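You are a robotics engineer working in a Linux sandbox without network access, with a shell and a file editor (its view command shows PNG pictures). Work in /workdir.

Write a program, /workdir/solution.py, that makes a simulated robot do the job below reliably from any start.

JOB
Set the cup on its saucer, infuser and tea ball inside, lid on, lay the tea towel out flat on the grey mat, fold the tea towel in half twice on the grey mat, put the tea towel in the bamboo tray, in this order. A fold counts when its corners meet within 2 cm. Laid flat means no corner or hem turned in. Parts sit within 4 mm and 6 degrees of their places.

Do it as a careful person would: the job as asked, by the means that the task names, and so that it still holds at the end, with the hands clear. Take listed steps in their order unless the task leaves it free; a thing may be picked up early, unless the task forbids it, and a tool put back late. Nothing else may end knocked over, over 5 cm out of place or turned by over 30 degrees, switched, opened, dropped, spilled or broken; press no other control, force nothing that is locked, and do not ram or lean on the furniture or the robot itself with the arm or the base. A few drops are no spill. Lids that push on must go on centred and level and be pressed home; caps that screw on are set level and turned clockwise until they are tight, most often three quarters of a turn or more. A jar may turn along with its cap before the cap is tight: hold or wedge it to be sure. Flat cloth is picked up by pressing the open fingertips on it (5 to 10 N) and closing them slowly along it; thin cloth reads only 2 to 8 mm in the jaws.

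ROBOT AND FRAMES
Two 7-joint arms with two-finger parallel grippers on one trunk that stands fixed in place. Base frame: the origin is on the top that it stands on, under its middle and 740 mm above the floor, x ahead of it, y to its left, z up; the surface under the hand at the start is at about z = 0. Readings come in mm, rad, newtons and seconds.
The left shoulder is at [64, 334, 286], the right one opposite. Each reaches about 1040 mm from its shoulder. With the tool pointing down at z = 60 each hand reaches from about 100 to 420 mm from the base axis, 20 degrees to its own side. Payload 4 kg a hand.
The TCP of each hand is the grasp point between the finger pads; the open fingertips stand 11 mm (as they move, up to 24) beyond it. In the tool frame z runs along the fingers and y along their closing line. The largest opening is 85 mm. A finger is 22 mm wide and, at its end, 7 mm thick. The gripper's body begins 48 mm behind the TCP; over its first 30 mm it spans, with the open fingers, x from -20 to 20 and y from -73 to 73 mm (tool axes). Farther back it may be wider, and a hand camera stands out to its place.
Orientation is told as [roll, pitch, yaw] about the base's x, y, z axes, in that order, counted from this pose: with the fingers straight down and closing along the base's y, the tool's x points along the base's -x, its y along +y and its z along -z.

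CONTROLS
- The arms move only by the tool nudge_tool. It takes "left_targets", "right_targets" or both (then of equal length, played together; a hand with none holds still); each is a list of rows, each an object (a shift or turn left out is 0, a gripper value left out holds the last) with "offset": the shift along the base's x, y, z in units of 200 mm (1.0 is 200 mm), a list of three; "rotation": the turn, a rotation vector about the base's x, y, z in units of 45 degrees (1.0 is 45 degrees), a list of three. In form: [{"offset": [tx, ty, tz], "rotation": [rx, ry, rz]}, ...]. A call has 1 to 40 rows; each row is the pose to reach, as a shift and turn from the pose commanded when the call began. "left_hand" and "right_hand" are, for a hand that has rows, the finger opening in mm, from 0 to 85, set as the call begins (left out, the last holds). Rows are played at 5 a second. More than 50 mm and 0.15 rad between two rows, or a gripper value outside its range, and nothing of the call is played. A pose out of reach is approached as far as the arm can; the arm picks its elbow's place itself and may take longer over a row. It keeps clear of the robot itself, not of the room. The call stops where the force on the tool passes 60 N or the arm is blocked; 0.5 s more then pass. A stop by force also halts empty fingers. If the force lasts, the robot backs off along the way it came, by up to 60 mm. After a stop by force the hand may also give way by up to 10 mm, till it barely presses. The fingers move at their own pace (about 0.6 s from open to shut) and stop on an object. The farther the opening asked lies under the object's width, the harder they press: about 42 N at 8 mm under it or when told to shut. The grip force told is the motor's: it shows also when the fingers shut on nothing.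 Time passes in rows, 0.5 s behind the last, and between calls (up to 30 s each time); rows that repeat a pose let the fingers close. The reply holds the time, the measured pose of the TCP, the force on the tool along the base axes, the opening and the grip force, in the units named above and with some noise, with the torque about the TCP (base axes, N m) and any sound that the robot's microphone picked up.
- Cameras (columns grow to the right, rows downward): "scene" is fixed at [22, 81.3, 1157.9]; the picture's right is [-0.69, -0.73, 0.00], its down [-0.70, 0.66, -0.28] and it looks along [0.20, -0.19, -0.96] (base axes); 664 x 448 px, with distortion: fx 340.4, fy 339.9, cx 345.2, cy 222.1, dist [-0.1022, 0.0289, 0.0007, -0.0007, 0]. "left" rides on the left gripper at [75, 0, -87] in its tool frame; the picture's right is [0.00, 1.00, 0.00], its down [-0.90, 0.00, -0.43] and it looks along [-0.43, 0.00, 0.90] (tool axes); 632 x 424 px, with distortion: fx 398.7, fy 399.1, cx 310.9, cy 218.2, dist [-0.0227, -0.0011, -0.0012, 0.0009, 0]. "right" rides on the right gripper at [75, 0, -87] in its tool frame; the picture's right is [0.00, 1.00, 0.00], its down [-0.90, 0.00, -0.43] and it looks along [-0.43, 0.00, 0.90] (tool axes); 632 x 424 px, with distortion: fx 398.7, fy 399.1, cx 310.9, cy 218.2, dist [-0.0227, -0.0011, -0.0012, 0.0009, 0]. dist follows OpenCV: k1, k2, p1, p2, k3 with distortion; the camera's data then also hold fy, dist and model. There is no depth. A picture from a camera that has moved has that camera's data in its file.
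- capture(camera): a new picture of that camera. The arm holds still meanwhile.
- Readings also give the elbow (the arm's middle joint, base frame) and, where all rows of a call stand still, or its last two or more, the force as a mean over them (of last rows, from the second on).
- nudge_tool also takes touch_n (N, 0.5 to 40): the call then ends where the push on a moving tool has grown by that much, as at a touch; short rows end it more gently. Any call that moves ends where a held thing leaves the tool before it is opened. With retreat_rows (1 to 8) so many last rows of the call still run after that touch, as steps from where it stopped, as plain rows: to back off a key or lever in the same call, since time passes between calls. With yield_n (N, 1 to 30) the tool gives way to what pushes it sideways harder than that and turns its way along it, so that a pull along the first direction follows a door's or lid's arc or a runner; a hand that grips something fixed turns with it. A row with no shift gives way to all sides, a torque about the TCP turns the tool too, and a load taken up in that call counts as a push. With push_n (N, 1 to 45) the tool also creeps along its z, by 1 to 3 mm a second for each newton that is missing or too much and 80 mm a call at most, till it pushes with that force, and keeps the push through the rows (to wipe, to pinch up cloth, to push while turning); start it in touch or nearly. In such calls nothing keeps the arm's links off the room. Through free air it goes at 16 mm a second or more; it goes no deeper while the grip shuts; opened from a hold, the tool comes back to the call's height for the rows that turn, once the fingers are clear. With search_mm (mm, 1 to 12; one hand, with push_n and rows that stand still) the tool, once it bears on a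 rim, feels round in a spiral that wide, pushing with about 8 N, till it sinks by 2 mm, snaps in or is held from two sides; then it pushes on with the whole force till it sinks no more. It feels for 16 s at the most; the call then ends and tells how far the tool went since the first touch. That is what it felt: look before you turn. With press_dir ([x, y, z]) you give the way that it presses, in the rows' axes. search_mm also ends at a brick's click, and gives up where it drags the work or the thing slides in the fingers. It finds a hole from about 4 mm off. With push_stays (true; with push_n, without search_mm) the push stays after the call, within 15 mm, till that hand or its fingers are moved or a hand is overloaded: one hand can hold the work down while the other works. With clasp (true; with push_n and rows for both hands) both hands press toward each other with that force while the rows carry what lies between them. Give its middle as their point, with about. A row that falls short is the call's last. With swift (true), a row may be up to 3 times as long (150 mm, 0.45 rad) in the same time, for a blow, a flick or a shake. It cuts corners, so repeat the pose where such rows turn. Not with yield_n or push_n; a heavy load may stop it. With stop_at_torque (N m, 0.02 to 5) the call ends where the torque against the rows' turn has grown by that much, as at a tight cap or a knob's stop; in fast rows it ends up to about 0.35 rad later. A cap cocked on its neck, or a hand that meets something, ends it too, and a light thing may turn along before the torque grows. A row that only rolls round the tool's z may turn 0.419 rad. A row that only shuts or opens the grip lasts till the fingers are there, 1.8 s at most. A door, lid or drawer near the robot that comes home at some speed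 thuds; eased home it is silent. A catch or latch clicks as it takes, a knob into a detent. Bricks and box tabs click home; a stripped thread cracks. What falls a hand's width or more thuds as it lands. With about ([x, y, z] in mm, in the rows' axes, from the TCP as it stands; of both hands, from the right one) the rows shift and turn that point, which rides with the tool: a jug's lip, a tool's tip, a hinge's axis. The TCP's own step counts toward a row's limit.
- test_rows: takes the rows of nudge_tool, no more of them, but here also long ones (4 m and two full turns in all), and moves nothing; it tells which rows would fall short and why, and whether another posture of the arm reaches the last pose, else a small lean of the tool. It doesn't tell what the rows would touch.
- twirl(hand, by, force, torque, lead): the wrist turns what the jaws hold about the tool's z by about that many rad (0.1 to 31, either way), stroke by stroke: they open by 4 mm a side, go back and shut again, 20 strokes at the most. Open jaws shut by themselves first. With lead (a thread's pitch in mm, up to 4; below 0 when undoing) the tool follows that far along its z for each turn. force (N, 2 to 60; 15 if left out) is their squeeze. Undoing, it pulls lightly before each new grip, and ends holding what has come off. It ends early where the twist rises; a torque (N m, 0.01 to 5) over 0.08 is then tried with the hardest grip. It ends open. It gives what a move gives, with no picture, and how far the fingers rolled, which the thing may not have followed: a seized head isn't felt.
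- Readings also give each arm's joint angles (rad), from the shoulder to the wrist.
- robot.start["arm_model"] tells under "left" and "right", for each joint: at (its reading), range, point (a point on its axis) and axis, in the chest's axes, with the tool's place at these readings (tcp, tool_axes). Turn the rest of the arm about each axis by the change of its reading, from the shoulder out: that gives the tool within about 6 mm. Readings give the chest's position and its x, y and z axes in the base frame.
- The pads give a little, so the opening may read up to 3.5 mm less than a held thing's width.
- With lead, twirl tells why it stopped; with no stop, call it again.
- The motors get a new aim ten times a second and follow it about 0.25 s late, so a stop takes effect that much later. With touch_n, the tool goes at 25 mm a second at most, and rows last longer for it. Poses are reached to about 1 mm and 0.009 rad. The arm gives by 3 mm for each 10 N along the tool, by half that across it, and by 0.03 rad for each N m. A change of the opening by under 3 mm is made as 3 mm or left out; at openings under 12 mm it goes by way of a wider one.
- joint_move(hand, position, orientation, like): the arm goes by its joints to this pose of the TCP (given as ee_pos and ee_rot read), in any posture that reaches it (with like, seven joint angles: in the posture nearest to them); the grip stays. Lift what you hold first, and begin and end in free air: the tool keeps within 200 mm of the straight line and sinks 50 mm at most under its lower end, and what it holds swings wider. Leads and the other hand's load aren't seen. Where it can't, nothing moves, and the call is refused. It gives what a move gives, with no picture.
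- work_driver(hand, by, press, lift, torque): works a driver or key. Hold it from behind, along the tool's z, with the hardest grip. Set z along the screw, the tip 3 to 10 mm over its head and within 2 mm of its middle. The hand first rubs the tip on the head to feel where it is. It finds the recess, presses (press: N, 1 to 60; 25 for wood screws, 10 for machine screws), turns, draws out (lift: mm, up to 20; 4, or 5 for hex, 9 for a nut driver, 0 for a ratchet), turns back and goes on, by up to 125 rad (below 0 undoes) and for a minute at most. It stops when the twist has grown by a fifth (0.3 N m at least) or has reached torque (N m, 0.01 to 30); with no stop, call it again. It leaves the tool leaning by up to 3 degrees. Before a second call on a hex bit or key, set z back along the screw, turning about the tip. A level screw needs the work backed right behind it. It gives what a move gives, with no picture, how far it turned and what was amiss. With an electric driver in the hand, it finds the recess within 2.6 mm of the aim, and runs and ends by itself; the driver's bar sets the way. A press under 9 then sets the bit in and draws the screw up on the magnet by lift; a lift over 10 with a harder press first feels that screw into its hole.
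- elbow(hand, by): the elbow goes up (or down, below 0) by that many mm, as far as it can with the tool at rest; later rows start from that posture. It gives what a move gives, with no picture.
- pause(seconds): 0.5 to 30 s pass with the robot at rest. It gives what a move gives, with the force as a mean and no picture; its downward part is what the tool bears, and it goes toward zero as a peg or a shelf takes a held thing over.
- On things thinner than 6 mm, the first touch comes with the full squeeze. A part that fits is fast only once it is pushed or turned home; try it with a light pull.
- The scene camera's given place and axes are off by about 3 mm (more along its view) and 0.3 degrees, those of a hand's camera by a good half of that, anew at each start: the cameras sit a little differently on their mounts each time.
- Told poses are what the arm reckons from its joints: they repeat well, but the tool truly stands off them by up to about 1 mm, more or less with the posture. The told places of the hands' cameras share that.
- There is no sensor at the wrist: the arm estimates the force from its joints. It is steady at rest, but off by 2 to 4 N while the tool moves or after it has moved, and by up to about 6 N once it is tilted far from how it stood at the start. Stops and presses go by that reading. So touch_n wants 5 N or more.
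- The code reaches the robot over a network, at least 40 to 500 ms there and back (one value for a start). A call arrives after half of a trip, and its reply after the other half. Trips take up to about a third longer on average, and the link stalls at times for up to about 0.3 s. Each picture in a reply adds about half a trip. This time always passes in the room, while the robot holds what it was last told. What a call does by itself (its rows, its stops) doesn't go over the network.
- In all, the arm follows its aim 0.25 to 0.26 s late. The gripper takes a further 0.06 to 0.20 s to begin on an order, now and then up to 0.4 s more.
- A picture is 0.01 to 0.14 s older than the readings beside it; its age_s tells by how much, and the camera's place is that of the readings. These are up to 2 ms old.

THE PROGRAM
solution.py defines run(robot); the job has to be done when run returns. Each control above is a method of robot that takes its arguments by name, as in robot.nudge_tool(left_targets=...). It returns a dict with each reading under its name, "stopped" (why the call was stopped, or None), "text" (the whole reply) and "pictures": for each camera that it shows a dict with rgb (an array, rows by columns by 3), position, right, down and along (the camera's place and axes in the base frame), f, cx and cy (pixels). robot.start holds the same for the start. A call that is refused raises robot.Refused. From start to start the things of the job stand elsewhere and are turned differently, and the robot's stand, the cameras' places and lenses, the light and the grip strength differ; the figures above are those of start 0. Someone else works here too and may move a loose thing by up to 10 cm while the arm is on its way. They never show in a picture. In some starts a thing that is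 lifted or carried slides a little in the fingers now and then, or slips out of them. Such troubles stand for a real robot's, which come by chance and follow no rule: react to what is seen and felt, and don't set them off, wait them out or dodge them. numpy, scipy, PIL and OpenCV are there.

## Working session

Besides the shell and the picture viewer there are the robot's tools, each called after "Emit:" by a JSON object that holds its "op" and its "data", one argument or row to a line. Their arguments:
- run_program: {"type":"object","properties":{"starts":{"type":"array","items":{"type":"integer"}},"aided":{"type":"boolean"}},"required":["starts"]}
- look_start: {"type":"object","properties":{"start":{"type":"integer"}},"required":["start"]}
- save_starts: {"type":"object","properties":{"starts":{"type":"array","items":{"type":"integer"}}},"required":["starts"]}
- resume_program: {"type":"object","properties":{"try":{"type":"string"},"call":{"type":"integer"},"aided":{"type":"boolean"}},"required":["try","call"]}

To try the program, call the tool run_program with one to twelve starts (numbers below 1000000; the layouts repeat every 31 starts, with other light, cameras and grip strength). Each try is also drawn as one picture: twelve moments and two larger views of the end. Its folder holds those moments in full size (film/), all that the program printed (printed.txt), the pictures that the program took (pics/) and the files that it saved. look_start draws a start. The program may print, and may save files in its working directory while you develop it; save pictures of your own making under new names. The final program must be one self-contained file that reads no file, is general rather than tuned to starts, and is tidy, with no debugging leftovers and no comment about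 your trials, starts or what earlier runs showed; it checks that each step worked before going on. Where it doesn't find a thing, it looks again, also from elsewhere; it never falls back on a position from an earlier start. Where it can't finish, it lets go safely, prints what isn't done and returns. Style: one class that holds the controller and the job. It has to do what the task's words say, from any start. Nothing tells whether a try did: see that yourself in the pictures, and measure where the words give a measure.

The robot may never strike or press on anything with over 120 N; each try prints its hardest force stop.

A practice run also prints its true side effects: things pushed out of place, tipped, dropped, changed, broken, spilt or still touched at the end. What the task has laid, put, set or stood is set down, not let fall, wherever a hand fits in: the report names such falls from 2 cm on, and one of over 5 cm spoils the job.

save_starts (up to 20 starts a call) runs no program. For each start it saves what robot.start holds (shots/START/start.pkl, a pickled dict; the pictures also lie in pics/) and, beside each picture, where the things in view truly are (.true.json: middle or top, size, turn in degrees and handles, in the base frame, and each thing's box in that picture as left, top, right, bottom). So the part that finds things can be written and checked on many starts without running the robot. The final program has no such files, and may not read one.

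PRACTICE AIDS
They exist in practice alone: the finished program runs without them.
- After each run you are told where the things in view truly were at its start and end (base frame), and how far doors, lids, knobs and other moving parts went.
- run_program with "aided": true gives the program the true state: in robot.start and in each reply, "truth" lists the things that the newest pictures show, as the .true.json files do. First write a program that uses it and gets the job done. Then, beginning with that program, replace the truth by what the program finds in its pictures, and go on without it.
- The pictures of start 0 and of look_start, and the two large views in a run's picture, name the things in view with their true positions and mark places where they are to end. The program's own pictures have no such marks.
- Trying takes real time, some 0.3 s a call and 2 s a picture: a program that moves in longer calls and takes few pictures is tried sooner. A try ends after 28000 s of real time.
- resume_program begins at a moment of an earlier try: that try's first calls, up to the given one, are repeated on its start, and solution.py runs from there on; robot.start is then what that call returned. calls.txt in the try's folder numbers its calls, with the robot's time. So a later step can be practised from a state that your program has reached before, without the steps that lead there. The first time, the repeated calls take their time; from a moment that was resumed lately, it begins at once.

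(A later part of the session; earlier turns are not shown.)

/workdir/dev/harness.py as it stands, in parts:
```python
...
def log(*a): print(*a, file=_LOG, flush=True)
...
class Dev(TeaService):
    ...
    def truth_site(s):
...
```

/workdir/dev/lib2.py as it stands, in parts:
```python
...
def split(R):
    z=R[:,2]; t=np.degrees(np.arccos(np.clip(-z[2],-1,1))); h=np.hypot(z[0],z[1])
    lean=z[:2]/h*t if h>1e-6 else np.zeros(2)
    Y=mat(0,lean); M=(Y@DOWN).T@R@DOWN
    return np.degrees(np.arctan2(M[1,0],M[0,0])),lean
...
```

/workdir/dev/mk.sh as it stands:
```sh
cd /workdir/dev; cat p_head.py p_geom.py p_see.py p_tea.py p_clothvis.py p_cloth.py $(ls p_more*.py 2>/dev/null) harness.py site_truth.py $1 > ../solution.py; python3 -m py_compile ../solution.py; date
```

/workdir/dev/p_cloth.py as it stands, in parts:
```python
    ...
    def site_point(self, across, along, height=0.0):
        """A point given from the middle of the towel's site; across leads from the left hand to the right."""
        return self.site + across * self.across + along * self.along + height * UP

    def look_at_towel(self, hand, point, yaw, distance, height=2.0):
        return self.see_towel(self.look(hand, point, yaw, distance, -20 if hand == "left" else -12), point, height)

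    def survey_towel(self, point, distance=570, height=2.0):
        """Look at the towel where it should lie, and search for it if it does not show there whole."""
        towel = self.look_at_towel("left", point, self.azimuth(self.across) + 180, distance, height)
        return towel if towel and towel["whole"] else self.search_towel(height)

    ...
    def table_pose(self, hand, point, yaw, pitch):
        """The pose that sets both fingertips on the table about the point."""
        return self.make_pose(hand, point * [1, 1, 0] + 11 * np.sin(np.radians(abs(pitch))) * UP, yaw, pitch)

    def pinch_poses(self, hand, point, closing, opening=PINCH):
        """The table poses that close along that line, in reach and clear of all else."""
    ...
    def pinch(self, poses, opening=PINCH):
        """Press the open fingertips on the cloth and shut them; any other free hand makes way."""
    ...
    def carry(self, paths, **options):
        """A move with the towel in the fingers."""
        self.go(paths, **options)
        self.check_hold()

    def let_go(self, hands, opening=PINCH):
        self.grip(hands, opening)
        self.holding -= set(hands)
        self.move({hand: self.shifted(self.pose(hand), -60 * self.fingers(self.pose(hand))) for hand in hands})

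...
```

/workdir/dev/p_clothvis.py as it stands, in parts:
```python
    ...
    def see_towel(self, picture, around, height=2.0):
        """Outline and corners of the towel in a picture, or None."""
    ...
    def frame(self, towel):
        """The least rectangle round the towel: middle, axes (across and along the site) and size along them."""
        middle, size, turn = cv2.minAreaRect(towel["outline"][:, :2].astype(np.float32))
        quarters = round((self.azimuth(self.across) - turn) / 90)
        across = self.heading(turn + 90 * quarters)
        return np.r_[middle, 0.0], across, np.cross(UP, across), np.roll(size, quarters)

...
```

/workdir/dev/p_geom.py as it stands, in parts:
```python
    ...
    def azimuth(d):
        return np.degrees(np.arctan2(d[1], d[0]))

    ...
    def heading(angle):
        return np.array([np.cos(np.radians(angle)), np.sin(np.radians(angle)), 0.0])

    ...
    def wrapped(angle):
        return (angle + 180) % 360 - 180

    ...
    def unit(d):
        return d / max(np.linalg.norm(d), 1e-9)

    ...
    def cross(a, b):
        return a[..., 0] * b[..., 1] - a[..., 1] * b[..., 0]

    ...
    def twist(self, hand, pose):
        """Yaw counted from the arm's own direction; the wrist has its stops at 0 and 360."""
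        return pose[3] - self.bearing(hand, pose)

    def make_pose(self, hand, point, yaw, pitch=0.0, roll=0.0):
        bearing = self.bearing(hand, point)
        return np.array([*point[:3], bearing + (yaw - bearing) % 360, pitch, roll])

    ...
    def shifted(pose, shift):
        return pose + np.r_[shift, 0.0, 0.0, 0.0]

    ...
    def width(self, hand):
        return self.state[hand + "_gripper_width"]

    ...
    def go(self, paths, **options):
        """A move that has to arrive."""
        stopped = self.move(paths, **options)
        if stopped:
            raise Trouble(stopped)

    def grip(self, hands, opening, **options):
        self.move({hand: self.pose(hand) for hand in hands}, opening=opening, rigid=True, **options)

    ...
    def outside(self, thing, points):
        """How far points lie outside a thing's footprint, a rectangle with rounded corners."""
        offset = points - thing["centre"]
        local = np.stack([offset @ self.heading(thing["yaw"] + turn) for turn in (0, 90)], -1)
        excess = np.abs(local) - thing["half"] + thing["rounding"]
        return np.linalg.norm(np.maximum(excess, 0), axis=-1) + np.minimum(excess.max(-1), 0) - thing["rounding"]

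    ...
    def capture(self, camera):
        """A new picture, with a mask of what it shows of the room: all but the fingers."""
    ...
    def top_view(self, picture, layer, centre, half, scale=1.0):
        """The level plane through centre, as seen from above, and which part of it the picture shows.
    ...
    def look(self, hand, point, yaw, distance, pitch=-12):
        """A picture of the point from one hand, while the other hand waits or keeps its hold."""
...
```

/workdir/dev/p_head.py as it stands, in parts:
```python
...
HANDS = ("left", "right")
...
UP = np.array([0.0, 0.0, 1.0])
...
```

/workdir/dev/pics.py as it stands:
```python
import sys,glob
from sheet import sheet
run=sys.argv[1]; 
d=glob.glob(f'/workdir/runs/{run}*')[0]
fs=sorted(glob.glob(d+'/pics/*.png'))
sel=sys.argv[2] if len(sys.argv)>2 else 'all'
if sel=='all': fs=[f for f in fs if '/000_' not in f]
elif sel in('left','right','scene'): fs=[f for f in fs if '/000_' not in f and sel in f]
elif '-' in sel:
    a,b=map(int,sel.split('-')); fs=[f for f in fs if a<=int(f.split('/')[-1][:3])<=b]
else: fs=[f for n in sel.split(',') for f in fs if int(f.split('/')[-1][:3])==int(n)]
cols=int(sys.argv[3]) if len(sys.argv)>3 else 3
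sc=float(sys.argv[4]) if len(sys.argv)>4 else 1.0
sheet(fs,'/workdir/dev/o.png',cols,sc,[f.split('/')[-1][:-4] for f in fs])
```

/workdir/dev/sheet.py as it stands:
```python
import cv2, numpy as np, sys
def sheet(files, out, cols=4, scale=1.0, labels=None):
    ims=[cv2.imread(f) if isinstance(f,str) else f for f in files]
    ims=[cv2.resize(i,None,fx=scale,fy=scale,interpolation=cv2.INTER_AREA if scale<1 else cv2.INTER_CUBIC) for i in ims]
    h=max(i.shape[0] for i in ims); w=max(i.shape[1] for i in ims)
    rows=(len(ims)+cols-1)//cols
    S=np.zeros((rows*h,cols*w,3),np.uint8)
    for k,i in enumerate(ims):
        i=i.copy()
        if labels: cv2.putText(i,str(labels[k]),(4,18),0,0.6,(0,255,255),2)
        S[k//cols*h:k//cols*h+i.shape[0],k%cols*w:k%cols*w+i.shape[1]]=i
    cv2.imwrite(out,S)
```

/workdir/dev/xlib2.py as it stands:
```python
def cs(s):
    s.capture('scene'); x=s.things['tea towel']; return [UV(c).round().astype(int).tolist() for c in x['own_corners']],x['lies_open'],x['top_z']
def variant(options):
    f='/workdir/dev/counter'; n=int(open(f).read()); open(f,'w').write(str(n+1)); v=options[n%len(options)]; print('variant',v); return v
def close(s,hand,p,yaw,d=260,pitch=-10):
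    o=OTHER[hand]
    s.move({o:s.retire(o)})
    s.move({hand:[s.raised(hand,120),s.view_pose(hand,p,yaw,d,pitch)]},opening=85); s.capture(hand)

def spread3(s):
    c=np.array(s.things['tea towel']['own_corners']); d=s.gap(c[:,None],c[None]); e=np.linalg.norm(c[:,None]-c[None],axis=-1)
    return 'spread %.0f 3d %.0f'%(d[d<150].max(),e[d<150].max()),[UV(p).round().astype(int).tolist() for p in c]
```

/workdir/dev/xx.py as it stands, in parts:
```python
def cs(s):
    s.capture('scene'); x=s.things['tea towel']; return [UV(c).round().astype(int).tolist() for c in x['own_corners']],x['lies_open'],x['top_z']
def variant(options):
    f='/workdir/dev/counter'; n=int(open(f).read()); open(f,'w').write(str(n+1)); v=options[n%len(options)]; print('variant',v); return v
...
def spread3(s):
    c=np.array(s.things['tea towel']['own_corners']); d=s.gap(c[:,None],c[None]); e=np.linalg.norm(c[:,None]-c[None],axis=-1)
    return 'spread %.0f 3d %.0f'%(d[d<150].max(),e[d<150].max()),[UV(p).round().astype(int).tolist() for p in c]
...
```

View /workdir/dev/o.png

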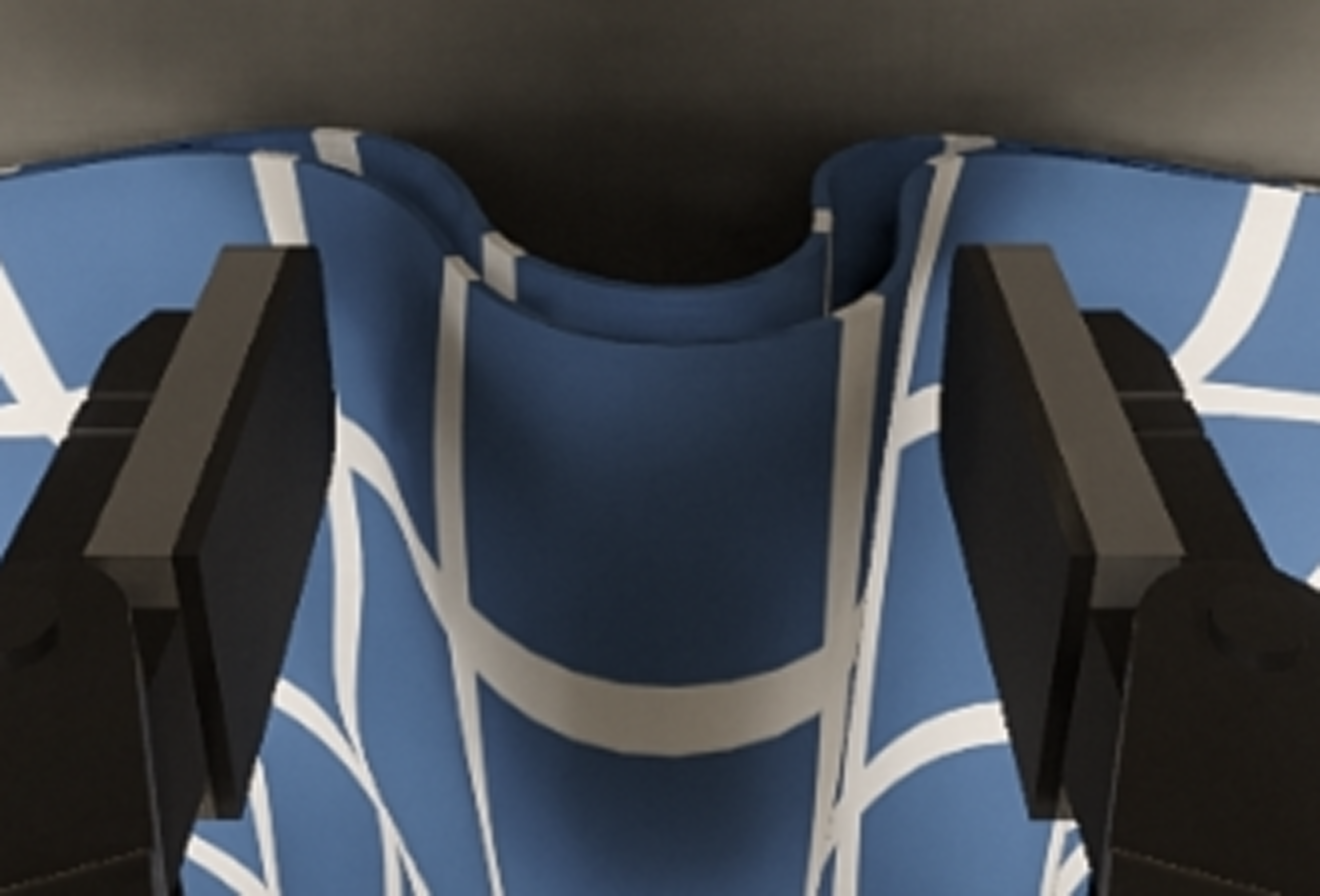

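```bash
cd /workdir/dev && mkdir -p old/066 && cp p_*.py old/066/ && cat > x6.py <<'E'
def fold_b(s,sheet,lift=90,dist=133,zl=None,pitch=20,lean=35,bias=0,W=75,end=-115,deep=41,span=152,gap=0):
    middle, across, along, size = s.frame(sheet)
    yaw = s.azimuth(along) + 180
    side = sheet["outline"][np.abs((sheet["outline"] - middle) @ across) < 20]
    spine = middle + ((side - middle) @ along).min() * along + bias * across
    right = s.table_pose("right", spine + 8 * along, yaw, -10)
    left = s.table_pose("left", spine + dist * along, yaw, pitch); left[2]+=3 if zl is None else zl
    s.pinch({"right": right})
    s.carry({"right": s.shifted(right, lift * UP)}, step=20)
    s.go({"left": [s.shifted(left, 130 * UP + 70 * along), s.shifted(left, 55 * UP+20*along), left]}, opening=W)
    s.capture('left'); print(cs(s))
    s.holding.add("left")
    s.grip(["left"], gap, hold=1); print('w',s.width('left'),s.width('right'),cs(s)); s.capture('left')
    half=span/2; line=s.site_point(0,(spine-s.site)@s.along+8+half)
    def course(*places):
        return {"left": [np.r_[line + half * s.along + (ahead + deep * laid) * s.across + (height - deep * (1 - laid)) * UP, left[3], 12, lean * roll] for ahead, height, laid, roll in places],
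                "right": [np.r_[line - half * s.along + ahead * s.across + height * UP, right[3], -10, lean * roll] for ahead, height, laid, roll in places]}
    s.carry(course(((spine - s.site) @ s.across, 160, 0, 0), (130, 158, 0, .5)), step=30, hold=3); print(cs(s)); s.capture('left')
    s.carry(course((100, 118, 0,.5), (30, 105, 0,.7), (-40, 65, 0.5,1), (end+15, 20, 1,1), (end, 11, 1,1)), step=20); print(cs(s)); s.capture('left')
    s.let_go(HANDS, 20)
    t=s.survey_towel(line + (end+75) * s.across+30*s.along, 340, 10); print(spread3(s),s.frame(t)[3],s.things['tea towel']['top_z']); return t
def experiment(s):
    s.truth_site(); s.grey={'left':np.zeros(3)}
    p=s.look('left',s.site_point(0,-150),135,470,-20); s.grey={}; p=s.capture('left'); tones,seen,_=s.top_view(p,'tones',s.site_point(0,-120),60,3); s.grey={k:p['grey']+np.median(tones[seen],0) for k in ('left','right','scene')}
    t=s.survey_towel(s.site_point(0,85),470,6)
    fold_b(s,t,**variant([dict()]))
E
cat xlib2.py x6.py > xx.py; bash mk.sh xx.py
```

```text
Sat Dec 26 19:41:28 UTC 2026
```

Emit:
{"op": "resume_program", "data": {
  "try": "061_start1",
  "call": 71,
  "aided": true
}}

```text
start 1: the program ran to its end; ended at 239 s after 33 calls; force stops 0; side effects: none; picture: runs/067_start1/film.png
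truly, at the start (base frame, mm): wooden saucer middle [117.0, -133.0, 8.0], turned -60.0 degrees; tall tea cup middle [160.0, 39.0, 39.0], turned 42.0 degrees; tea infuser middle [99.0, 108.0, 29.0], turned 42.0 degrees; tea ball middle [170.0, 171.0, 16.0], turned 42.0 degrees; tea cup lid middle [231.0, 103.0, 19.0], turned 42.0 degrees; tea towel middle [531.0, -667.0, 18.0], its own corners [[549.0, -780.0, 1.0], [497.0, -696.0, 3.0], [507.0, -511.0, 1.0], [498.0, -713.0, 6.0]], 20% lying open; grey mat top [300.0, -223.0, 0.0], turned 135.0 degrees; towel basket top [629.0, -344.0, 4.0], turned 134.0 degrees; bamboo tray middle [629.0, -344.0, 14.0], turned 134.0 degrees
truly, at the end (base frame, mm): wooden saucer middle [117.0, -133.0, 8.0], turned -60.0 degrees; tall tea cup middle [160.0, 39.0, 39.0], turned 42.0 degrees; tea infuser middle [99.0, 108.0, 29.0], turned 42.0 degrees; tea ball middle [170.0, 171.0, 16.0], turned 42.0 degrees; tea cup lid middle [231.0, 103.0, 19.0], turned 42.0 degrees; tea towel middle [388.0, -104.0, 4.0], its own corners [[495.0, -99.0, 1.0], [494.0, -98.0, 5.0], [500.0, -109.0, 9.0], [498.0, -103.0, 3.0]], 27% lying open; grey mat top [300.0, -223.0, 0.0], turned 135.0 degrees; towel basket top [629.0, -344.0, 4.0], turned 134.0 degrees; black tray middle [164.0, 103.0, 7.0], turned 132.0 degrees
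variant {}
([[277, 239, 2], [517, 238, 1], [521, 235, 1], [279, 239, 1]], 0.35, 104.0)
w 5.6 3.5 ([[294, 245, 2], [487, 247, 1], [496, 242, 1], [296, 245, 1]], 0.31, 104.0)
([[522, 274, 16], [552, 277, 28], [534, 268, 9], [532, 274, 11]], 0.08, 173.0)
([[420, 280, 1], [417, 279, 5], [430, 276, 9], [426, 278, 3]], 0.24, 45.0)
('spread 13 3d 14', [[420, 280, 1], [419, 280, 5], [431, 276, 9], [425, 279, 3]]) [156.1 179. ] 16.0
```

```bash
cd /workdir/dev && ls ../runs/067_start1/pics | grep left.png; python3 pics.py 067 left 3 0.9
```

```text
098_left.png
100_left.png
101_left.png
103_left.png
114_left.png
118_left.png
121_left.png
124_left.png
130_left.png
```

View /workdir/dev/o.png

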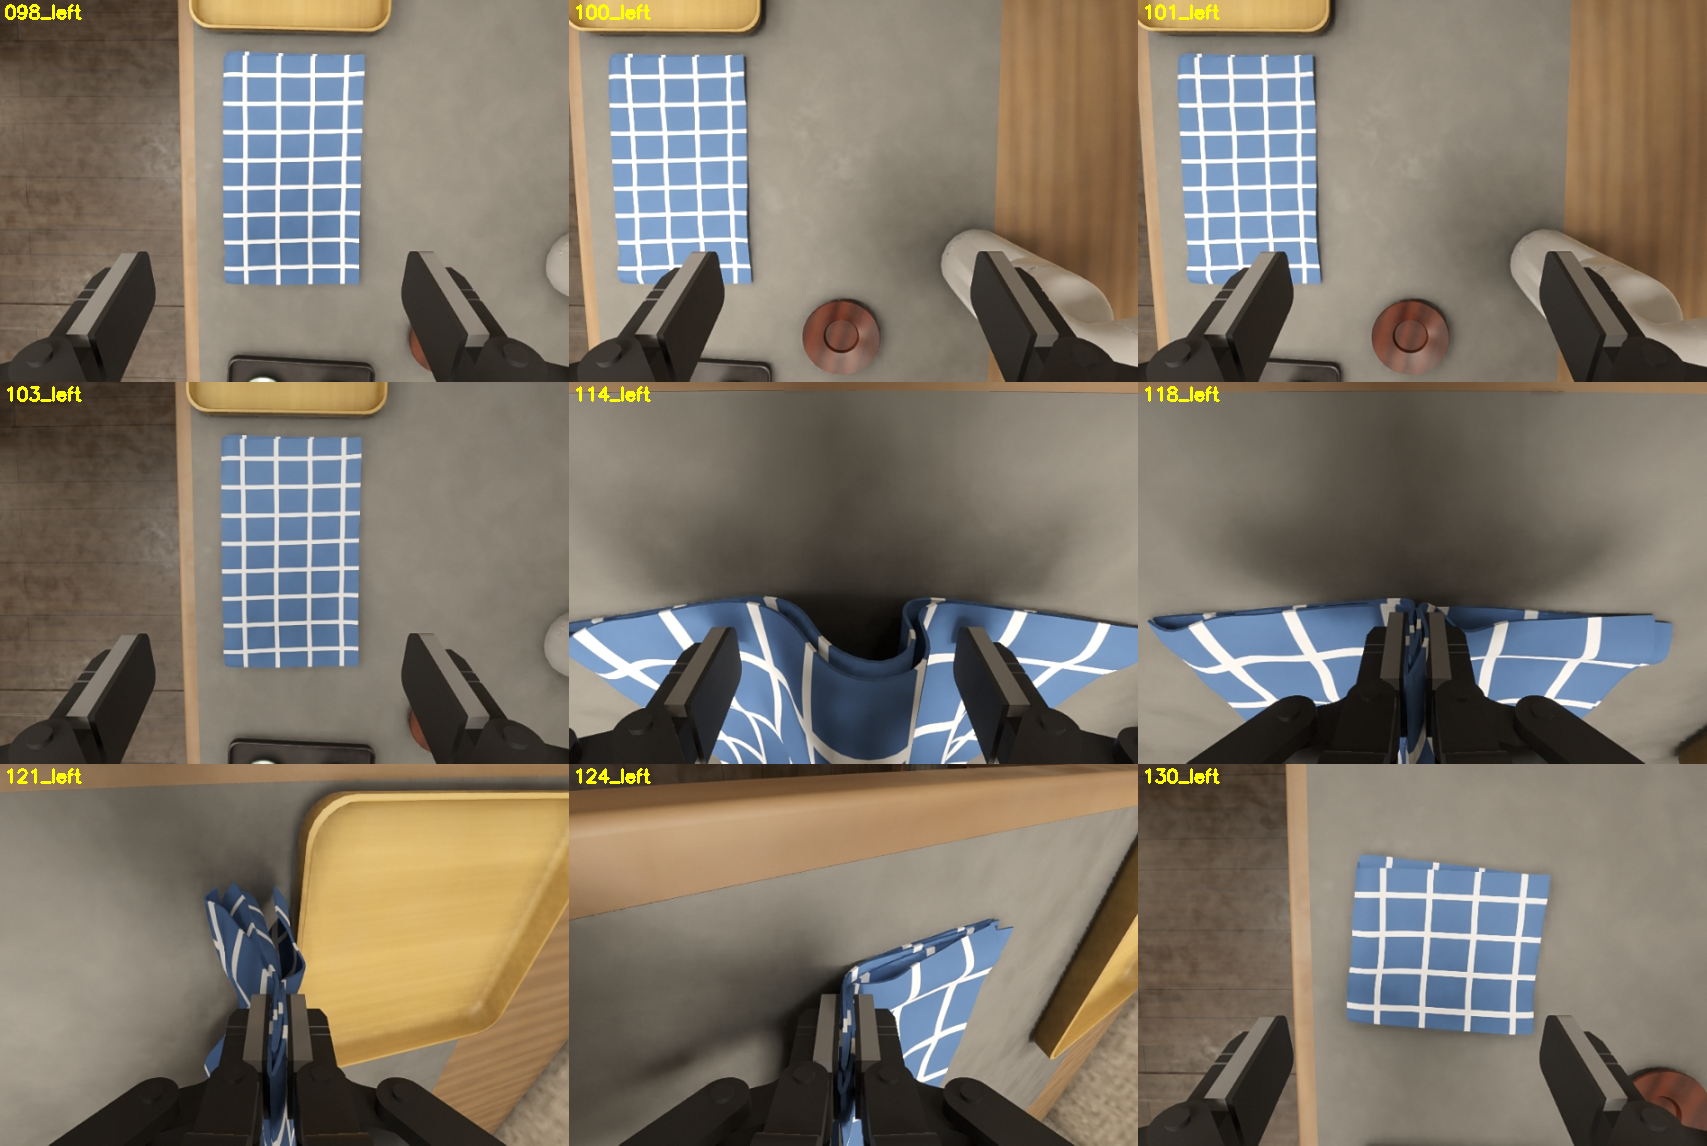

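```bash
cd /workdir/dev && tail -5 ../runs/067_start1/calls.txt | cut -c1-150; cat >> xlib2.py <<'E'
def greys(s):
    s.truth_site(); s.grey={k:np.array([0.02,-0.05,4.8],np.float32) for k in ('left','right','scene')}
E
cat > x7.py <<'E'
def to_tray(s, stack, inside=10, W=40):
    middle, across, along, size = s.frame(stack)
    back = stack["outline"][np.abs((stack["outline"] - middle) @ along) < 20]
    spine = middle + ((back - middle) @ across).min() * across
    pose = s.pinch_poses("right", spine + inside*across, across, W)
    pose = [p for p in pose if s.heading(p[3])@along<0][0]
    s.pinch({"right": pose}, W); print('w',s.width('right'),cs(s)); s.capture('right')
    way = s.heading(s.azimuth(s.across) + (s.tray["yaw"] - s.azimuth(s.across) + 45) % 90 - 45)
    def course(*places):
        return [s.make_pose("right", s.tray["centre"] + ahead * way + height * UP, s.azimuth(way) - 90) for ahead, height in places]
    s.carry({"right": [s.shifted(pose, 100 * UP + 45 * across), s.shifted(pose, 185 * UP + 130 * across)] + course((-200, 185))}, step=30, hold=2); print(cs(s)); s.capture('right')
    s.carry({"right": course((-160, 140), (-60, 120), (35, 50), (75, 25), (75, 14))}, step=20); print(cs(s)); s.capture('right')
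    s.let_go(["right"], 26)
    t = s.look_at_towel("right", s.tray["centre"], s.azimuth(way) - 90, 350, 14)
    print(spread3(s),s.frame(t)[3],s.things['tea towel']['top_z'],s.outside(s.tray,t['outline']).max())
def experiment(s):
    greys(s)
    t=s.see_towel(s.capture('left'),s.site_point(-40,70),10)
    to_tray(s,t,**variant([dict()]))
E
cat xlib2.py x7.py > xx.py; bash mk.sh xx.py
```

```text
100 230.1 s capture
101 233.5 s nudge_tool
102 233.9 s capture
103 237.9 s nudge_tool
104 238.2 s capture
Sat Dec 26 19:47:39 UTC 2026
```

Emit:
{"op": "resume_program", "data": {
  "try": "067_start1",
  "call": 104,
  "aided": true
}}

```text
start 1: the program ran to its end; ended at 239 s after 1 calls; force stops 0; side effects: none; picture: runs/068_start1/film.png
truly, at the start (base frame, mm): wooden saucer middle [117.0, -133.0, 8.0], turned -60.0 degrees; tall tea cup middle [160.0, 39.0, 39.0], turned 42.0 degrees; tea infuser middle [99.0, 108.0, 29.0], turned 42.0 degrees; tea ball middle [170.0, 171.0, 16.0], turned 42.0 degrees; tea cup lid middle [231.0, 103.0, 19.0], turned 42.0 degrees; tea towel middle [531.0, -667.0, 18.0], its own corners [[549.0, -780.0, 1.0], [497.0, -696.0, 3.0], [507.0, -511.0, 1.0], [498.0, -713.0, 6.0]], 20% lying open; grey mat top [300.0, -223.0, 0.0], turned 135.0 degrees; towel basket top [629.0, -344.0, 4.0], turned 134.0 degrees; bamboo tray middle [629.0, -344.0, 14.0], turned 134.0 degrees
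truly, at the end (base frame, mm): wooden saucer middle [117.0, -133.0, 8.0], turned -60.0 degrees; tall tea cup middle [160.0, 39.0, 39.0], turned 42.0 degrees; tea infuser middle [99.0, 108.0, 29.0], turned 42.0 degrees; tea ball middle [170.0, 171.0, 16.0], turned 42.0 degrees; tea cup lid middle [231.0, 103.0, 19.0], turned 42.0 degrees; tea towel middle [388.0, -104.0, 4.0], its own corners [[495.0, -99.0, 1.0], [494.0, -98.0, 5.0], [500.0, -109.0, 9.0], [498.0, -103.0, 3.0]], 27% lying open; grey mat top [300.0, -223.0, 0.0], turned 135.0 degrees; towel basket top [629.0, -344.0, 4.0], turned 134.0 degrees; black tray middle [164.0, 103.0, 7.0], turned 132.0 degrees
variant {}
EXC = s.frame(stack)
                                  ~~~~~~~^^^^^^^
  File "solution.py", line 698, in frame
    middle, size, turn = cv2.minAreaRect(towel["outline"][:, :2].astype(np.float32))
                                         ~~~~~^^^^^^^^^^^
TypeError: 'NoneType' object is not subscriptable
```

```bash
cd /workdir/dev && cat ../runs/068_start1/log.txt | cut -c1-200 | head; ls ../runs/068_start1/pics; python3 - <<'E'
import cv2,glob,numpy as np
f=sorted(glob.glob('../runs/068_start1/pics/*left.png'))[-1]; im=cv2.imread(f)[...,::-1].astype(float)
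for r,c in ((50,300),(200,330)): p=np.median(im[r-15:r+15,c-15:c+15].reshape(-1,3),0); print(p,np.log((p[2]+10)/(p[0]+10)))
E
```

```text
site [396.4 128.4   0. ]
#1 cap left [[420, 280, 1], [419, 280, 5], [431, 276, 9], [425, 279, 3]] 0.27 16.0
Traceback (most recent call last):
  File "solution.py", line 1229, in run
    try: experiment(s)
         ~~~~~~~~~~^^^
  File "solution.py", line 1265, in experiment
    to_tray(s,t,**variant([dict()]))
    ~~~~~~~^^^^^^^^^^^^^^^^^^^^^^^^^
  File "solution.py", line 1248, in to_tray
137_right.json
137_right.png
138_left.json
138_left.png
[153. 141. 128.] -0.16649651564955764
[59. 45. 34.] -0.4499168706789983
```

```bash
cd /workdir/dev && sed -i "s/t=s.see_towel(s.capture('left'),s.site_point(-40,70),10)/t=s.see_towel(s.capture('right'),s.site_point(-40,70),10)/" x7.py; cat xlib2.py x7.py > xx.py; bash mk.sh xx.py
```

```text
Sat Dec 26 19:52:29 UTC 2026
```

Emit:
{"op": "resume_program", "data": {
  "try": "067_start1",
  "call": 104,
  "aided": true
}}

```text
start 1: the program ran to its end; ended at 266 s after 18 calls; force stops 0; side effects: none; picture: runs/069_start1/film.png
truly, at the start (base frame, mm): wooden saucer middle [117.0, -133.0, 8.0], turned -60.0 degrees; tall tea cup middle [160.0, 39.0, 39.0], turned 42.0 degrees; tea infuser middle [99.0, 108.0, 29.0], turned 42.0 degrees; tea ball middle [170.0, 171.0, 16.0], turned 42.0 degrees; tea cup lid middle [231.0, 103.0, 19.0], turned 42.0 degrees; tea towel middle [531.0, -667.0, 18.0], its own corners [[549.0, -780.0, 1.0], [497.0, -696.0, 3.0], [507.0, -511.0, 1.0], [498.0, -713.0, 6.0]], 20% lying open; grey mat top [300.0, -223.0, 0.0], turned 135.0 degrees; towel basket top [629.0, -344.0, 4.0], turned 134.0 degrees; bamboo tray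 middle [629.0, -344.0, 14.0], turned 134.0 degrees
truly, at the end (base frame, mm): wooden saucer middle [117.0, -133.0, 8.0], turned -60.0 degrees; tall tea cup middle [160.0, 39.0, 39.0], turned 42.0 degrees; tea infuser middle [99.0, 108.0, 29.0], turned 42.0 degrees; tea ball middle [170.0, 171.0, 16.0], turned 42.0 degrees; tea cup lid middle [231.0, 103.0, 19.0], turned 42.0 degrees; tea towel middle [606.0, -320.0, 18.0], its own corners [[631.0, -251.0, 5.0], [670.0, -261.0, 15.0], [506.0, -219.0, 1.0], [476.0, -245.0, 2.0]], 32% lying open; grey mat top [300.0, -223.0, 0.0], turned 135.0 degrees; towel basket top [629.0, -344.0, 4.0], turned 134.0 degrees; bamboo tray middle [629.0, -344.0, 14.0], turned 134.0 degrees; black tray middle [164.0, 103.0, 7.0], turned 132.0 degrees
variant {}
w 10.4 ([[410, 280, 1], [408, 279, 5], [419, 276, 10], [416, 279, 3]], 0.25, 19.0)
([[480, 262, 35], [511, 270, 55], [415, 262, 1], [419, 241, 1]], 0.15, 196.0)
([[624, 269, 8], [658, 289, 14], [513, 203, 1], [511, 163, 3]], 0.32, 51.0)
('spread 129 3d 129', [[624, 269, 5], [658, 289, 15], [513, 203, 1], [510, 163, 2]]) [280.8 155.2] 49.0 53.612115669861595
```

```bash
cd /workdir/dev && cat ../runs/069_start1/log.txt | cut -c1-170; python3 pics.py 069 right 3 0.9
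```

```text
site [396.4 128.4   0. ]
#1 cap right [[420, 280, 1], [419, 280, 5], [431, 276, 9], [425, 279, 3]] 0.27 16.0
   seen 1 whole True area 0.246 [([413, 102], 0.5)]
#2 t=241.8  R[281.1 204.1 150.4] tw176 [-0.  0.] w40.3 F[1 0 0] E[312. -42. 678.]
#3 t=243.3  R[280.8 203.5  12. ] tw175 [-0.  0.] w40.3 F[0 0 0] E[310.  58. 623.]
#4 t=245.0  R[281.2 203.1   1.9] tw175 [-0.  0.] w40.3 F[-1 -1  2] E[308.  66. 618.] stopped in row 4 (right hand): the force on the tool changed by as much as was asked;
#5 t=247.0  R[281.8 203.8   3.2] tw175 [-0.  0.] w10.4 F[-2 -2  8] E[308.  65. 618.]
#6 cap scene [[410, 280, 1], [408, 279, 5], [419, 276, 10], [416, 279, 3]] 0.25 19.0
#7 cap right [[410, 280, 1], [408, 279, 5], [419, 276, 10], [416, 279, 3]] 0.25 19.0
#8 t=251.7  R[487.5 204.5 181.4] tw207 [ 0. -0.] w9.9 F[ 0  0 -1] E[386. -50. 666.]
#9 cap scene [[480, 262, 35], [511, 270, 55], [415, 262, 1], [419, 241, 1]] 0.15 196.0
#10 cap right [[479, 262, 35], [511, 271, 55], [415, 262, 1], [419, 241, 1]] 0.15 196.0
#11 t=257.5  R[763.3 200.3  13.8] tw231 [-0.  1.] w9.9 F[-1  0  1] E[570.  10. 510.]
#12 cap scene [[624, 269, 8], [658, 289, 14], [513, 203, 1], [511, 163, 3]] 0.32 51.0
#13 cap right [[624, 269, 8], [658, 289, 14], [513, 203, 1], [511, 163, 3]] 0.32 51.0
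#14 t=259.9  R[763.3 200.3  13.8] tw231 [-0.  1.] w25.9 F[-1  0  0] E[570.  10. 510.]
#15 t=261.9  R[762.4 199.8  73.5] tw231 [-0.  1.] w25.9 F[ 0 -1 -1] E[555.  -1. 537.]
#16 t=263.9  L[145.  463.6 240. ] tw180 [-0.  0.] w85.1 F[-1  0  1] R[761.9 199.8 159.5] tw231 [-0.  1.] w25.9 F[ 1  0 -1] E[537. -13. 563.]
#17 t=265.4  L[145.  463.6 240. ] tw180 [-0.  0.] w85.1 F[-1  0  1] R[688.4 210.1 221.3] tw225 [-12.  -0.] w85.1 F[0 0 0] E[479. -78. 637.]
#18 cap right [[624, 269, 5], [658, 289, 15], [513, 203, 1], [510, 163, 2]] 0.32 49.0
   seen 2 whole False area 0.305 [([778, 286], 0.57), ([627, 272], 0.4)]
real 111
```

View /workdir/dev/o.png

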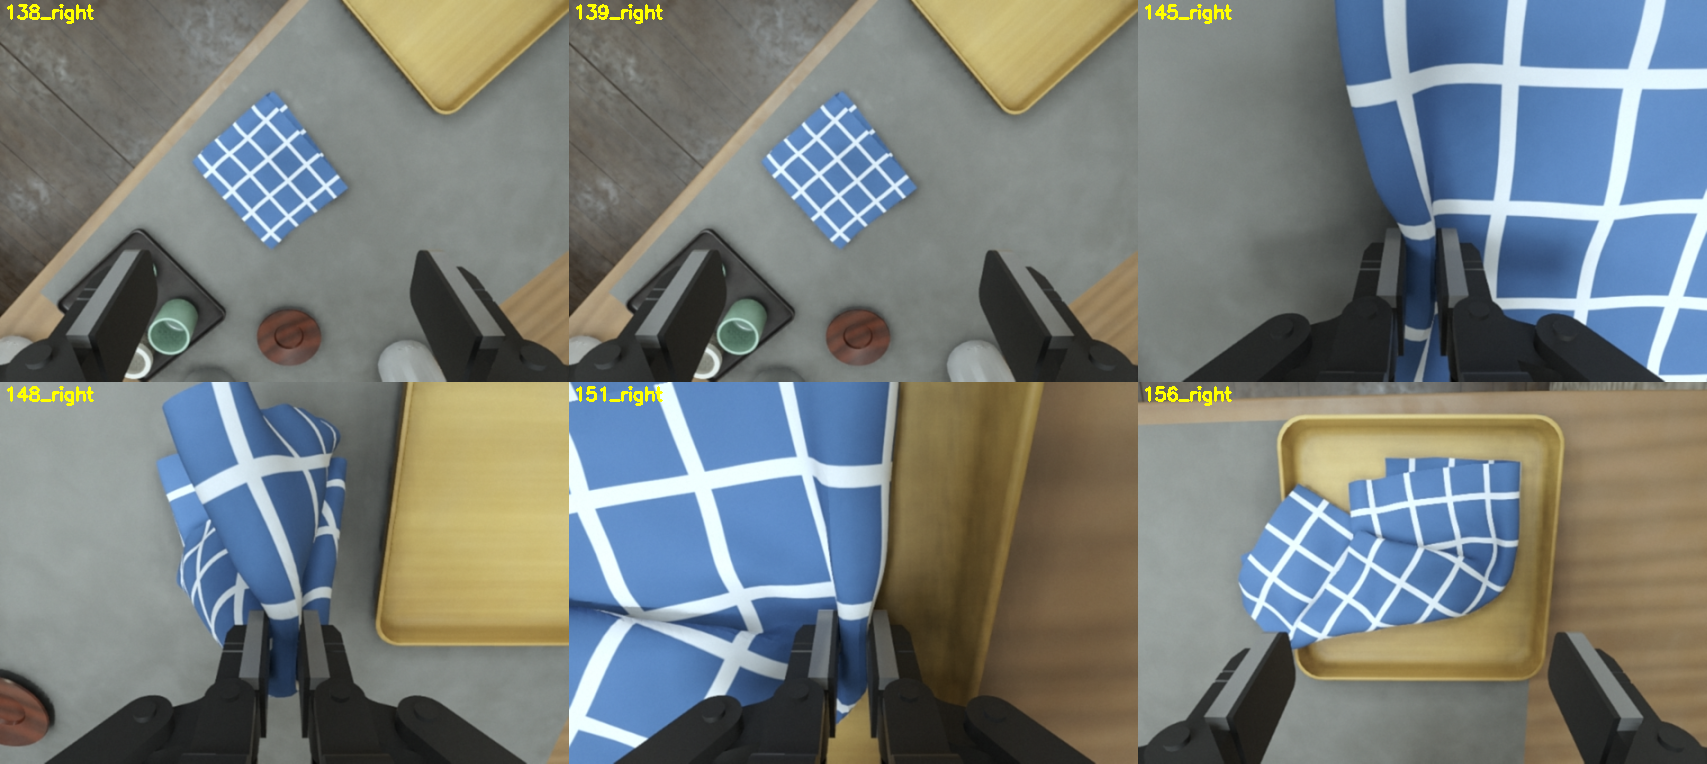

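```bash
cd /workdir/dev && cat > x7.py <<'E'
def finish(s,way,yaw):
    t = s.look_at_towel("right", s.tray["centre"], yaw, 370, 14)
    print(spread3(s),s.frame(t)[3],s.things['tea towel']['top_z'],s.outside(s.tray,t['outline']).max())
def to_tray(s, stack, inside=10, W=40, off=0, force=8):
    middle, across, along, size = s.frame(stack)
    back = stack["outline"][np.abs((stack["outline"] - middle) @ along - off) < 20]
    spine = middle + ((back - middle) @ across).min() * across+off*along
    pose = s.pinch_poses("right", spine + inside*across, across, W)
    pose = [p for p in pose if s.heading(p[3])@along<0][0]
    s.pinch({"right": pose}, W); print('w',s.width('right'),cs(s)); s.capture('right')
    way = s.heading(s.azimuth(s.across) + (s.tray["yaw"] - s.azimuth(s.across) + 45) % 90 - 45)
    def course(*places):
        return [s.make_pose("right", s.tray["centre"] + ahead * way + off*np.cross(UP,way)+height * UP, s.azimuth(way) - 90) for ahead, height in places]
    s.carry({"right": [s.shifted(pose, 100 * UP + 45 * across), s.shifted(pose, 185 * UP + 130 * across)] + course((-200, 185))}, step=30, hold=2); print(cs(s)); s.capture('right')
    s.carry({"right": course((-160, 140), (-60, 120), (35, 50), (65, 25), (65, 14))}, step=20); print(cs(s)); s.capture('right')
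    s.let_go(["right"], 26)
    finish(s,way,s.azimuth(way) - 90)
def by_apex(s, stack, inside=14, W=50):
    middle, across, along, size = s.frame(stack)
    d=s.unit(size[0]*across+size[1]*along); apex=stack['outline'][np.argmin(stack['outline']@d)]
    pose = min(s.pinch_poses("right", apex + inside*d, d, W),key=lambda p:abs(s.twist('right',p)-200))
    s.pinch({"right": pose}, W); print('w',s.width('right'),cs(s),s.twist('right',pose)); s.capture('right')
    a = s.heading(s.azimuth(s.across) + (s.tray["yaw"] - s.azimuth(s.across) + 45) % 90 - 45); way=s.unit(180*a+150*np.cross(UP,a))
    yaw=pose[3]+s.wrapped(s.azimuth(way)-s.azimuth(d))
    def course(*places):
        return [np.r_[s.tray["centre"] + ahead * way + height * UP, yaw,0,0] for ahead, height in places]
    s.carry({"right": [s.shifted(pose, 110 * UP + 50 * d), s.shifted(pose, 245 * UP + 180 * d)] + course((-270, 245))}, step=30, hold=2); print(cs(s)); s.capture('right')
    s.carry({"right": course((-220, 170), (-80, 110), (40, 50), (100, 25), (100, 14))}, step=20); print(cs(s)); s.capture('right')
    s.let_go(["right"], 26)
    finish(s,a,s.azimuth(a) - 90)
def experiment(s):
    greys(s)
    t=s.see_towel(s.capture('right'),s.site_point(-40,70),10)
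    f,k=variant([('to_tray',dict(inside=22,W=62)),('by_apex',{})]); globals()[f](s,t,**k)
E
cat xlib2.py x7.py > xx.py; echo 0 > counter; bash mk.sh xx.py
```

```text
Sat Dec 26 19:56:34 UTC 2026
```

Emit:
{"op": "resume_program", "data": {
  "try": "067_start1",
  "call": 104,
  "aided": true
}}

```text
start 1: the program ran to its end; ended at 267 s after 18 calls; force stops 0; side effects: none; picture: runs/070_start1/film.png
truly, at the start (base frame, mm): wooden saucer middle [117.0, -133.0, 8.0], turned -60.0 degrees; tall tea cup middle [160.0, 39.0, 39.0], turned 42.0 degrees; tea infuser middle [99.0, 108.0, 29.0], turned 42.0 degrees; tea ball middle [170.0, 171.0, 16.0], turned 42.0 degrees; tea cup lid middle [231.0, 103.0, 19.0], turned 42.0 degrees; tea towel middle [531.0, -667.0, 18.0], its own corners [[549.0, -780.0, 1.0], [497.0, -696.0, 3.0], [507.0, -511.0, 1.0], [498.0, -713.0, 6.0]], 20% lying open; grey mat top [300.0, -223.0, 0.0], turned 135.0 degrees; towel basket top [629.0, -344.0, 4.0], turned 134.0 degrees; bamboo tray middle [629.0, -344.0, 14.0], turned 134.0 degrees
truly, at the end (base frame, mm): wooden saucer middle [117.0, -133.0, 8.0], turned -60.0 degrees; tall tea cup middle [160.0, 39.0, 39.0], turned 42.0 degrees; tea infuser middle [99.0, 108.0, 29.0], turned 42.0 degrees; tea ball middle [170.0, 171.0, 16.0], turned 42.0 degrees; tea cup lid middle [231.0, 103.0, 19.0], turned 42.0 degrees; tea towel middle [651.0, -360.0, 10.0], its own corners [[642.0, -241.0, 7.0], [678.0, -278.0, 5.0], [661.0, -255.0, 5.0], [646.0, -243.0, 5.0]], 28% lying open; grey mat top [300.0, -223.0, 0.0], turned 135.0 degrees; towel basket top [628.0, -344.0, 4.0], turned 134.0 degrees; bamboo tray middle [628.0, -344.0, 14.0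], turned 134.0 degrees; black tray middle [164.0, 103.0, 7.0], turned 132.0 degrees
variant ('to_tray', {'inside': 22, 'W': 62})
w 3.2 ([[404, 279, 1], [402, 279, 5], [414, 275, 8], [409, 278, 3]], 0.22, 30.0)
([[445, 247, 41], [492, 272, 70], [495, 274, 56], [465, 248, 37]], 0.08, 205.0)
([[625, 284, 6], [676, 283, 5], [648, 288, 5], [629, 286, 5]], 0.24, 44.0)
('spread 52 3d 52', [[624, 284, 7], [676, 283, 5], [648, 287, 5], [629, 285, 5]]) [161.8 179.3] 36.0 -16.44435814908539
```

Emit:
{"op": "resume_program", "data": {
  "try": "067_start1",
  "call": 104,
  "aided": true
}}

```text
start 1: the program ran to its end; ended at 270 s after 18 calls; force stops 0; side effects: none; picture: runs/071_start1/film.png
truly, at the start (base frame, mm): wooden saucer middle [117.0, -133.0, 8.0], turned -60.0 degrees; tall tea cup middle [160.0, 39.0, 39.0], turned 42.0 degrees; tea infuser middle [99.0, 108.0, 29.0], turned 42.0 degrees; tea ball middle [170.0, 171.0, 16.0], turned 42.0 degrees; tea cup lid middle [231.0, 103.0, 19.0], turned 42.0 degrees; tea towel middle [531.0, -667.0, 18.0], its own corners [[549.0, -780.0, 1.0], [497.0, -696.0, 3.0], [507.0, -511.0, 1.0], [498.0, -713.0, 6.0]], 20% lying open; grey mat top [300.0, -223.0, 0.0], turned 135.0 degrees; towel basket top [629.0, -344.0, 4.0], turned 134.0 degrees; bamboo tray middle [629.0, -344.0, 14.0], turned 134.0 degrees
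truly, at the end (base frame, mm): wooden saucer middle [117.0, -133.0, 8.0], turned -60.0 degrees; tall tea cup middle [160.0, 39.0, 39.0], turned 42.0 degrees; tea infuser middle [99.0, 108.0, 29.0], turned 42.0 degrees; tea ball middle [170.0, 171.0, 16.0], turned 42.0 degrees; tea cup lid middle [231.0, 103.0, 19.0], turned 42.0 degrees; tea towel middle [653.0, -340.0, 9.0], its own corners [[547.0, -295.0, 6.0], [557.0, -331.0, 7.0], [546.0, -354.0, 8.0], [539.0, -312.0, 5.0]], 29% lying open; grey mat top [300.0, -223.0, 0.0], turned 135.0 degrees; towel basket top [629.0, -344.0, 4.0], turned 134.0 degrees; bamboo tray middle [629.0, -344.0, 14.0], turned 134.0 degrees; black tray middle [164.0, 103.0, 7.0], turned 132.0 degrees
variant ('by_apex', {})
w 4.0 ([[404, 263, 1], [403, 263, 5], [414, 259, 9], [410, 262, 3]], 0.24, 20.0) 223.79341210945
([[446, 53, 49], [479, 44, 58], [479, 27, 46], [457, 53, 41]], 0.1, 251.0)
([[596, 179, 6], [628, 160, 8], [636, 136, 9], [602, 161, 5]], 0.28, 26.0)
('spread 59 3d 59', [[595, 178, 6], [628, 160, 7], [636, 136, 8], [602, 161, 5]]) [200.7 167.8] 28.0 -7.077828500123772
```

```bash
cd /workdir/dev; python3 - <<'E'
import glob
from sheet import sheet
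fs=[f for r in ('070','071') for f in sorted(glob.glob(f'../runs/{r}_start1/pics/*right.png'))[-4:]]
sheet(fs,'o.png',4,0.7,[f[8:11]+f.split('/')[-1][:-4] for f in fs])
E
```

```text
(no output)
```

View /workdir/dev/o.png

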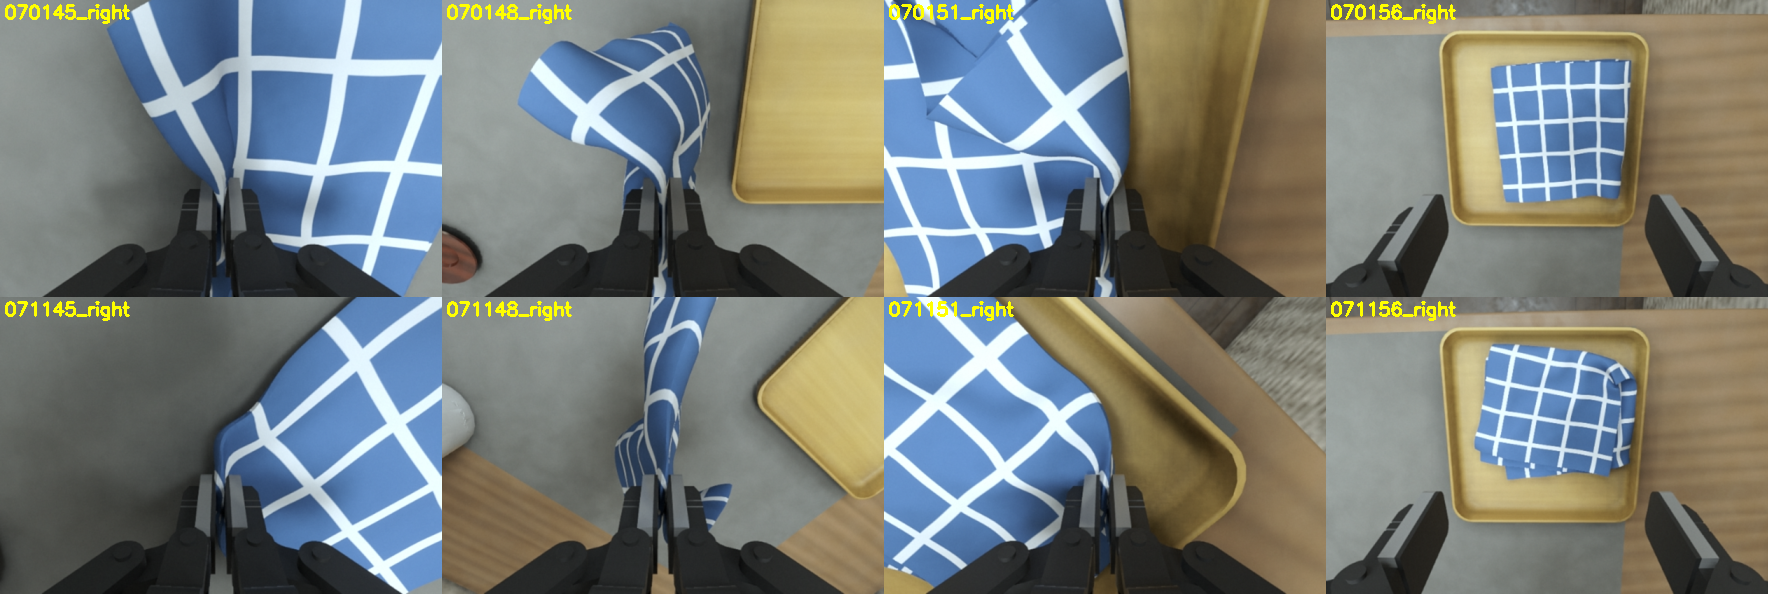

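```bash
cd /workdir/dev && cat > x7.py <<'E'
def finish(s,way,yaw):
    t = s.look_at_towel("right", s.tray["centre"], yaw, 370, 14)
    print(spread3(s),s.frame(t)[3],s.things['tea towel']['top_z'],s.outside(s.tray,t['outline']).max())
def to_tray(s, stack, inside=10, W=40, off=0, end=55):
    middle, across, along, size = s.frame(stack)
    back = stack["outline"][np.abs((stack["outline"] - middle) @ along - off) < 20]
    spine = middle + ((back - middle) @ across).min() * across+off*along
    pose = s.pinch_poses("right", spine + inside*across, across, W)
    pose = [p for p in pose if s.heading(p[3])@along<0][0]
    s.pinch({"right": pose}, W); print('w',s.width('right'),cs(s)); s.capture('right')
    way = s.heading(s.azimuth(s.along) + (s.tray["yaw"] - s.azimuth(s.along) + 45) % 90 - 45)
    def course(*places):
        return [s.make_pose("right", s.tray["centre"] + ahead * way - off*np.cross(UP,way)+height * UP, s.azimuth(way) + 90) for ahead, height in places]
    s.carry({"right": [s.shifted(pose, 100 * UP + 40 * across), s.shifted(pose, 190 * UP + 110 * across)] + course((-220, 190))}, step=30, hold=2); print(cs(s)); s.capture('right')
    s.carry({"right": course((-170, 130), (-70, 110), (end-35, 50), (end, 22), (end, 10))}, step=20); print(cs(s)); s.capture('right')
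    s.let_go(["right"], 40)
    finish(s,way,s.azimuth(way) + 90)
def experiment(s):
    greys(s)
    t=s.see_towel(s.capture('right'),s.site_point(-40,70),10)
    f,k=variant([('to_tray',dict(inside=22,W=62)),('to_tray',dict(inside=17,W=52,off=15))]); globals()[f](s,t,**k)
E
cat xlib2.py x7.py > xx.py; echo 0 > counter; bash mk.sh xx.py
cat > show4.py <<'E'
import glob,sys
from sheet import sheet
n=int(sys.argv[2]); cam=sys.argv[3]
fs=[f for r in sys.argv[1].split(',') for f in sorted(glob.glob(f'../runs/{r}*/pics/*{cam}.png'))[-n:]]
sheet(fs,'o.png',n,float(sys.argv[4]) if len(sys.argv)>4 else 0.6,[f[8:12]+f.split('/')[-1][:-4] for f in fs])
E
```

```text
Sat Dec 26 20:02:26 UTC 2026
```

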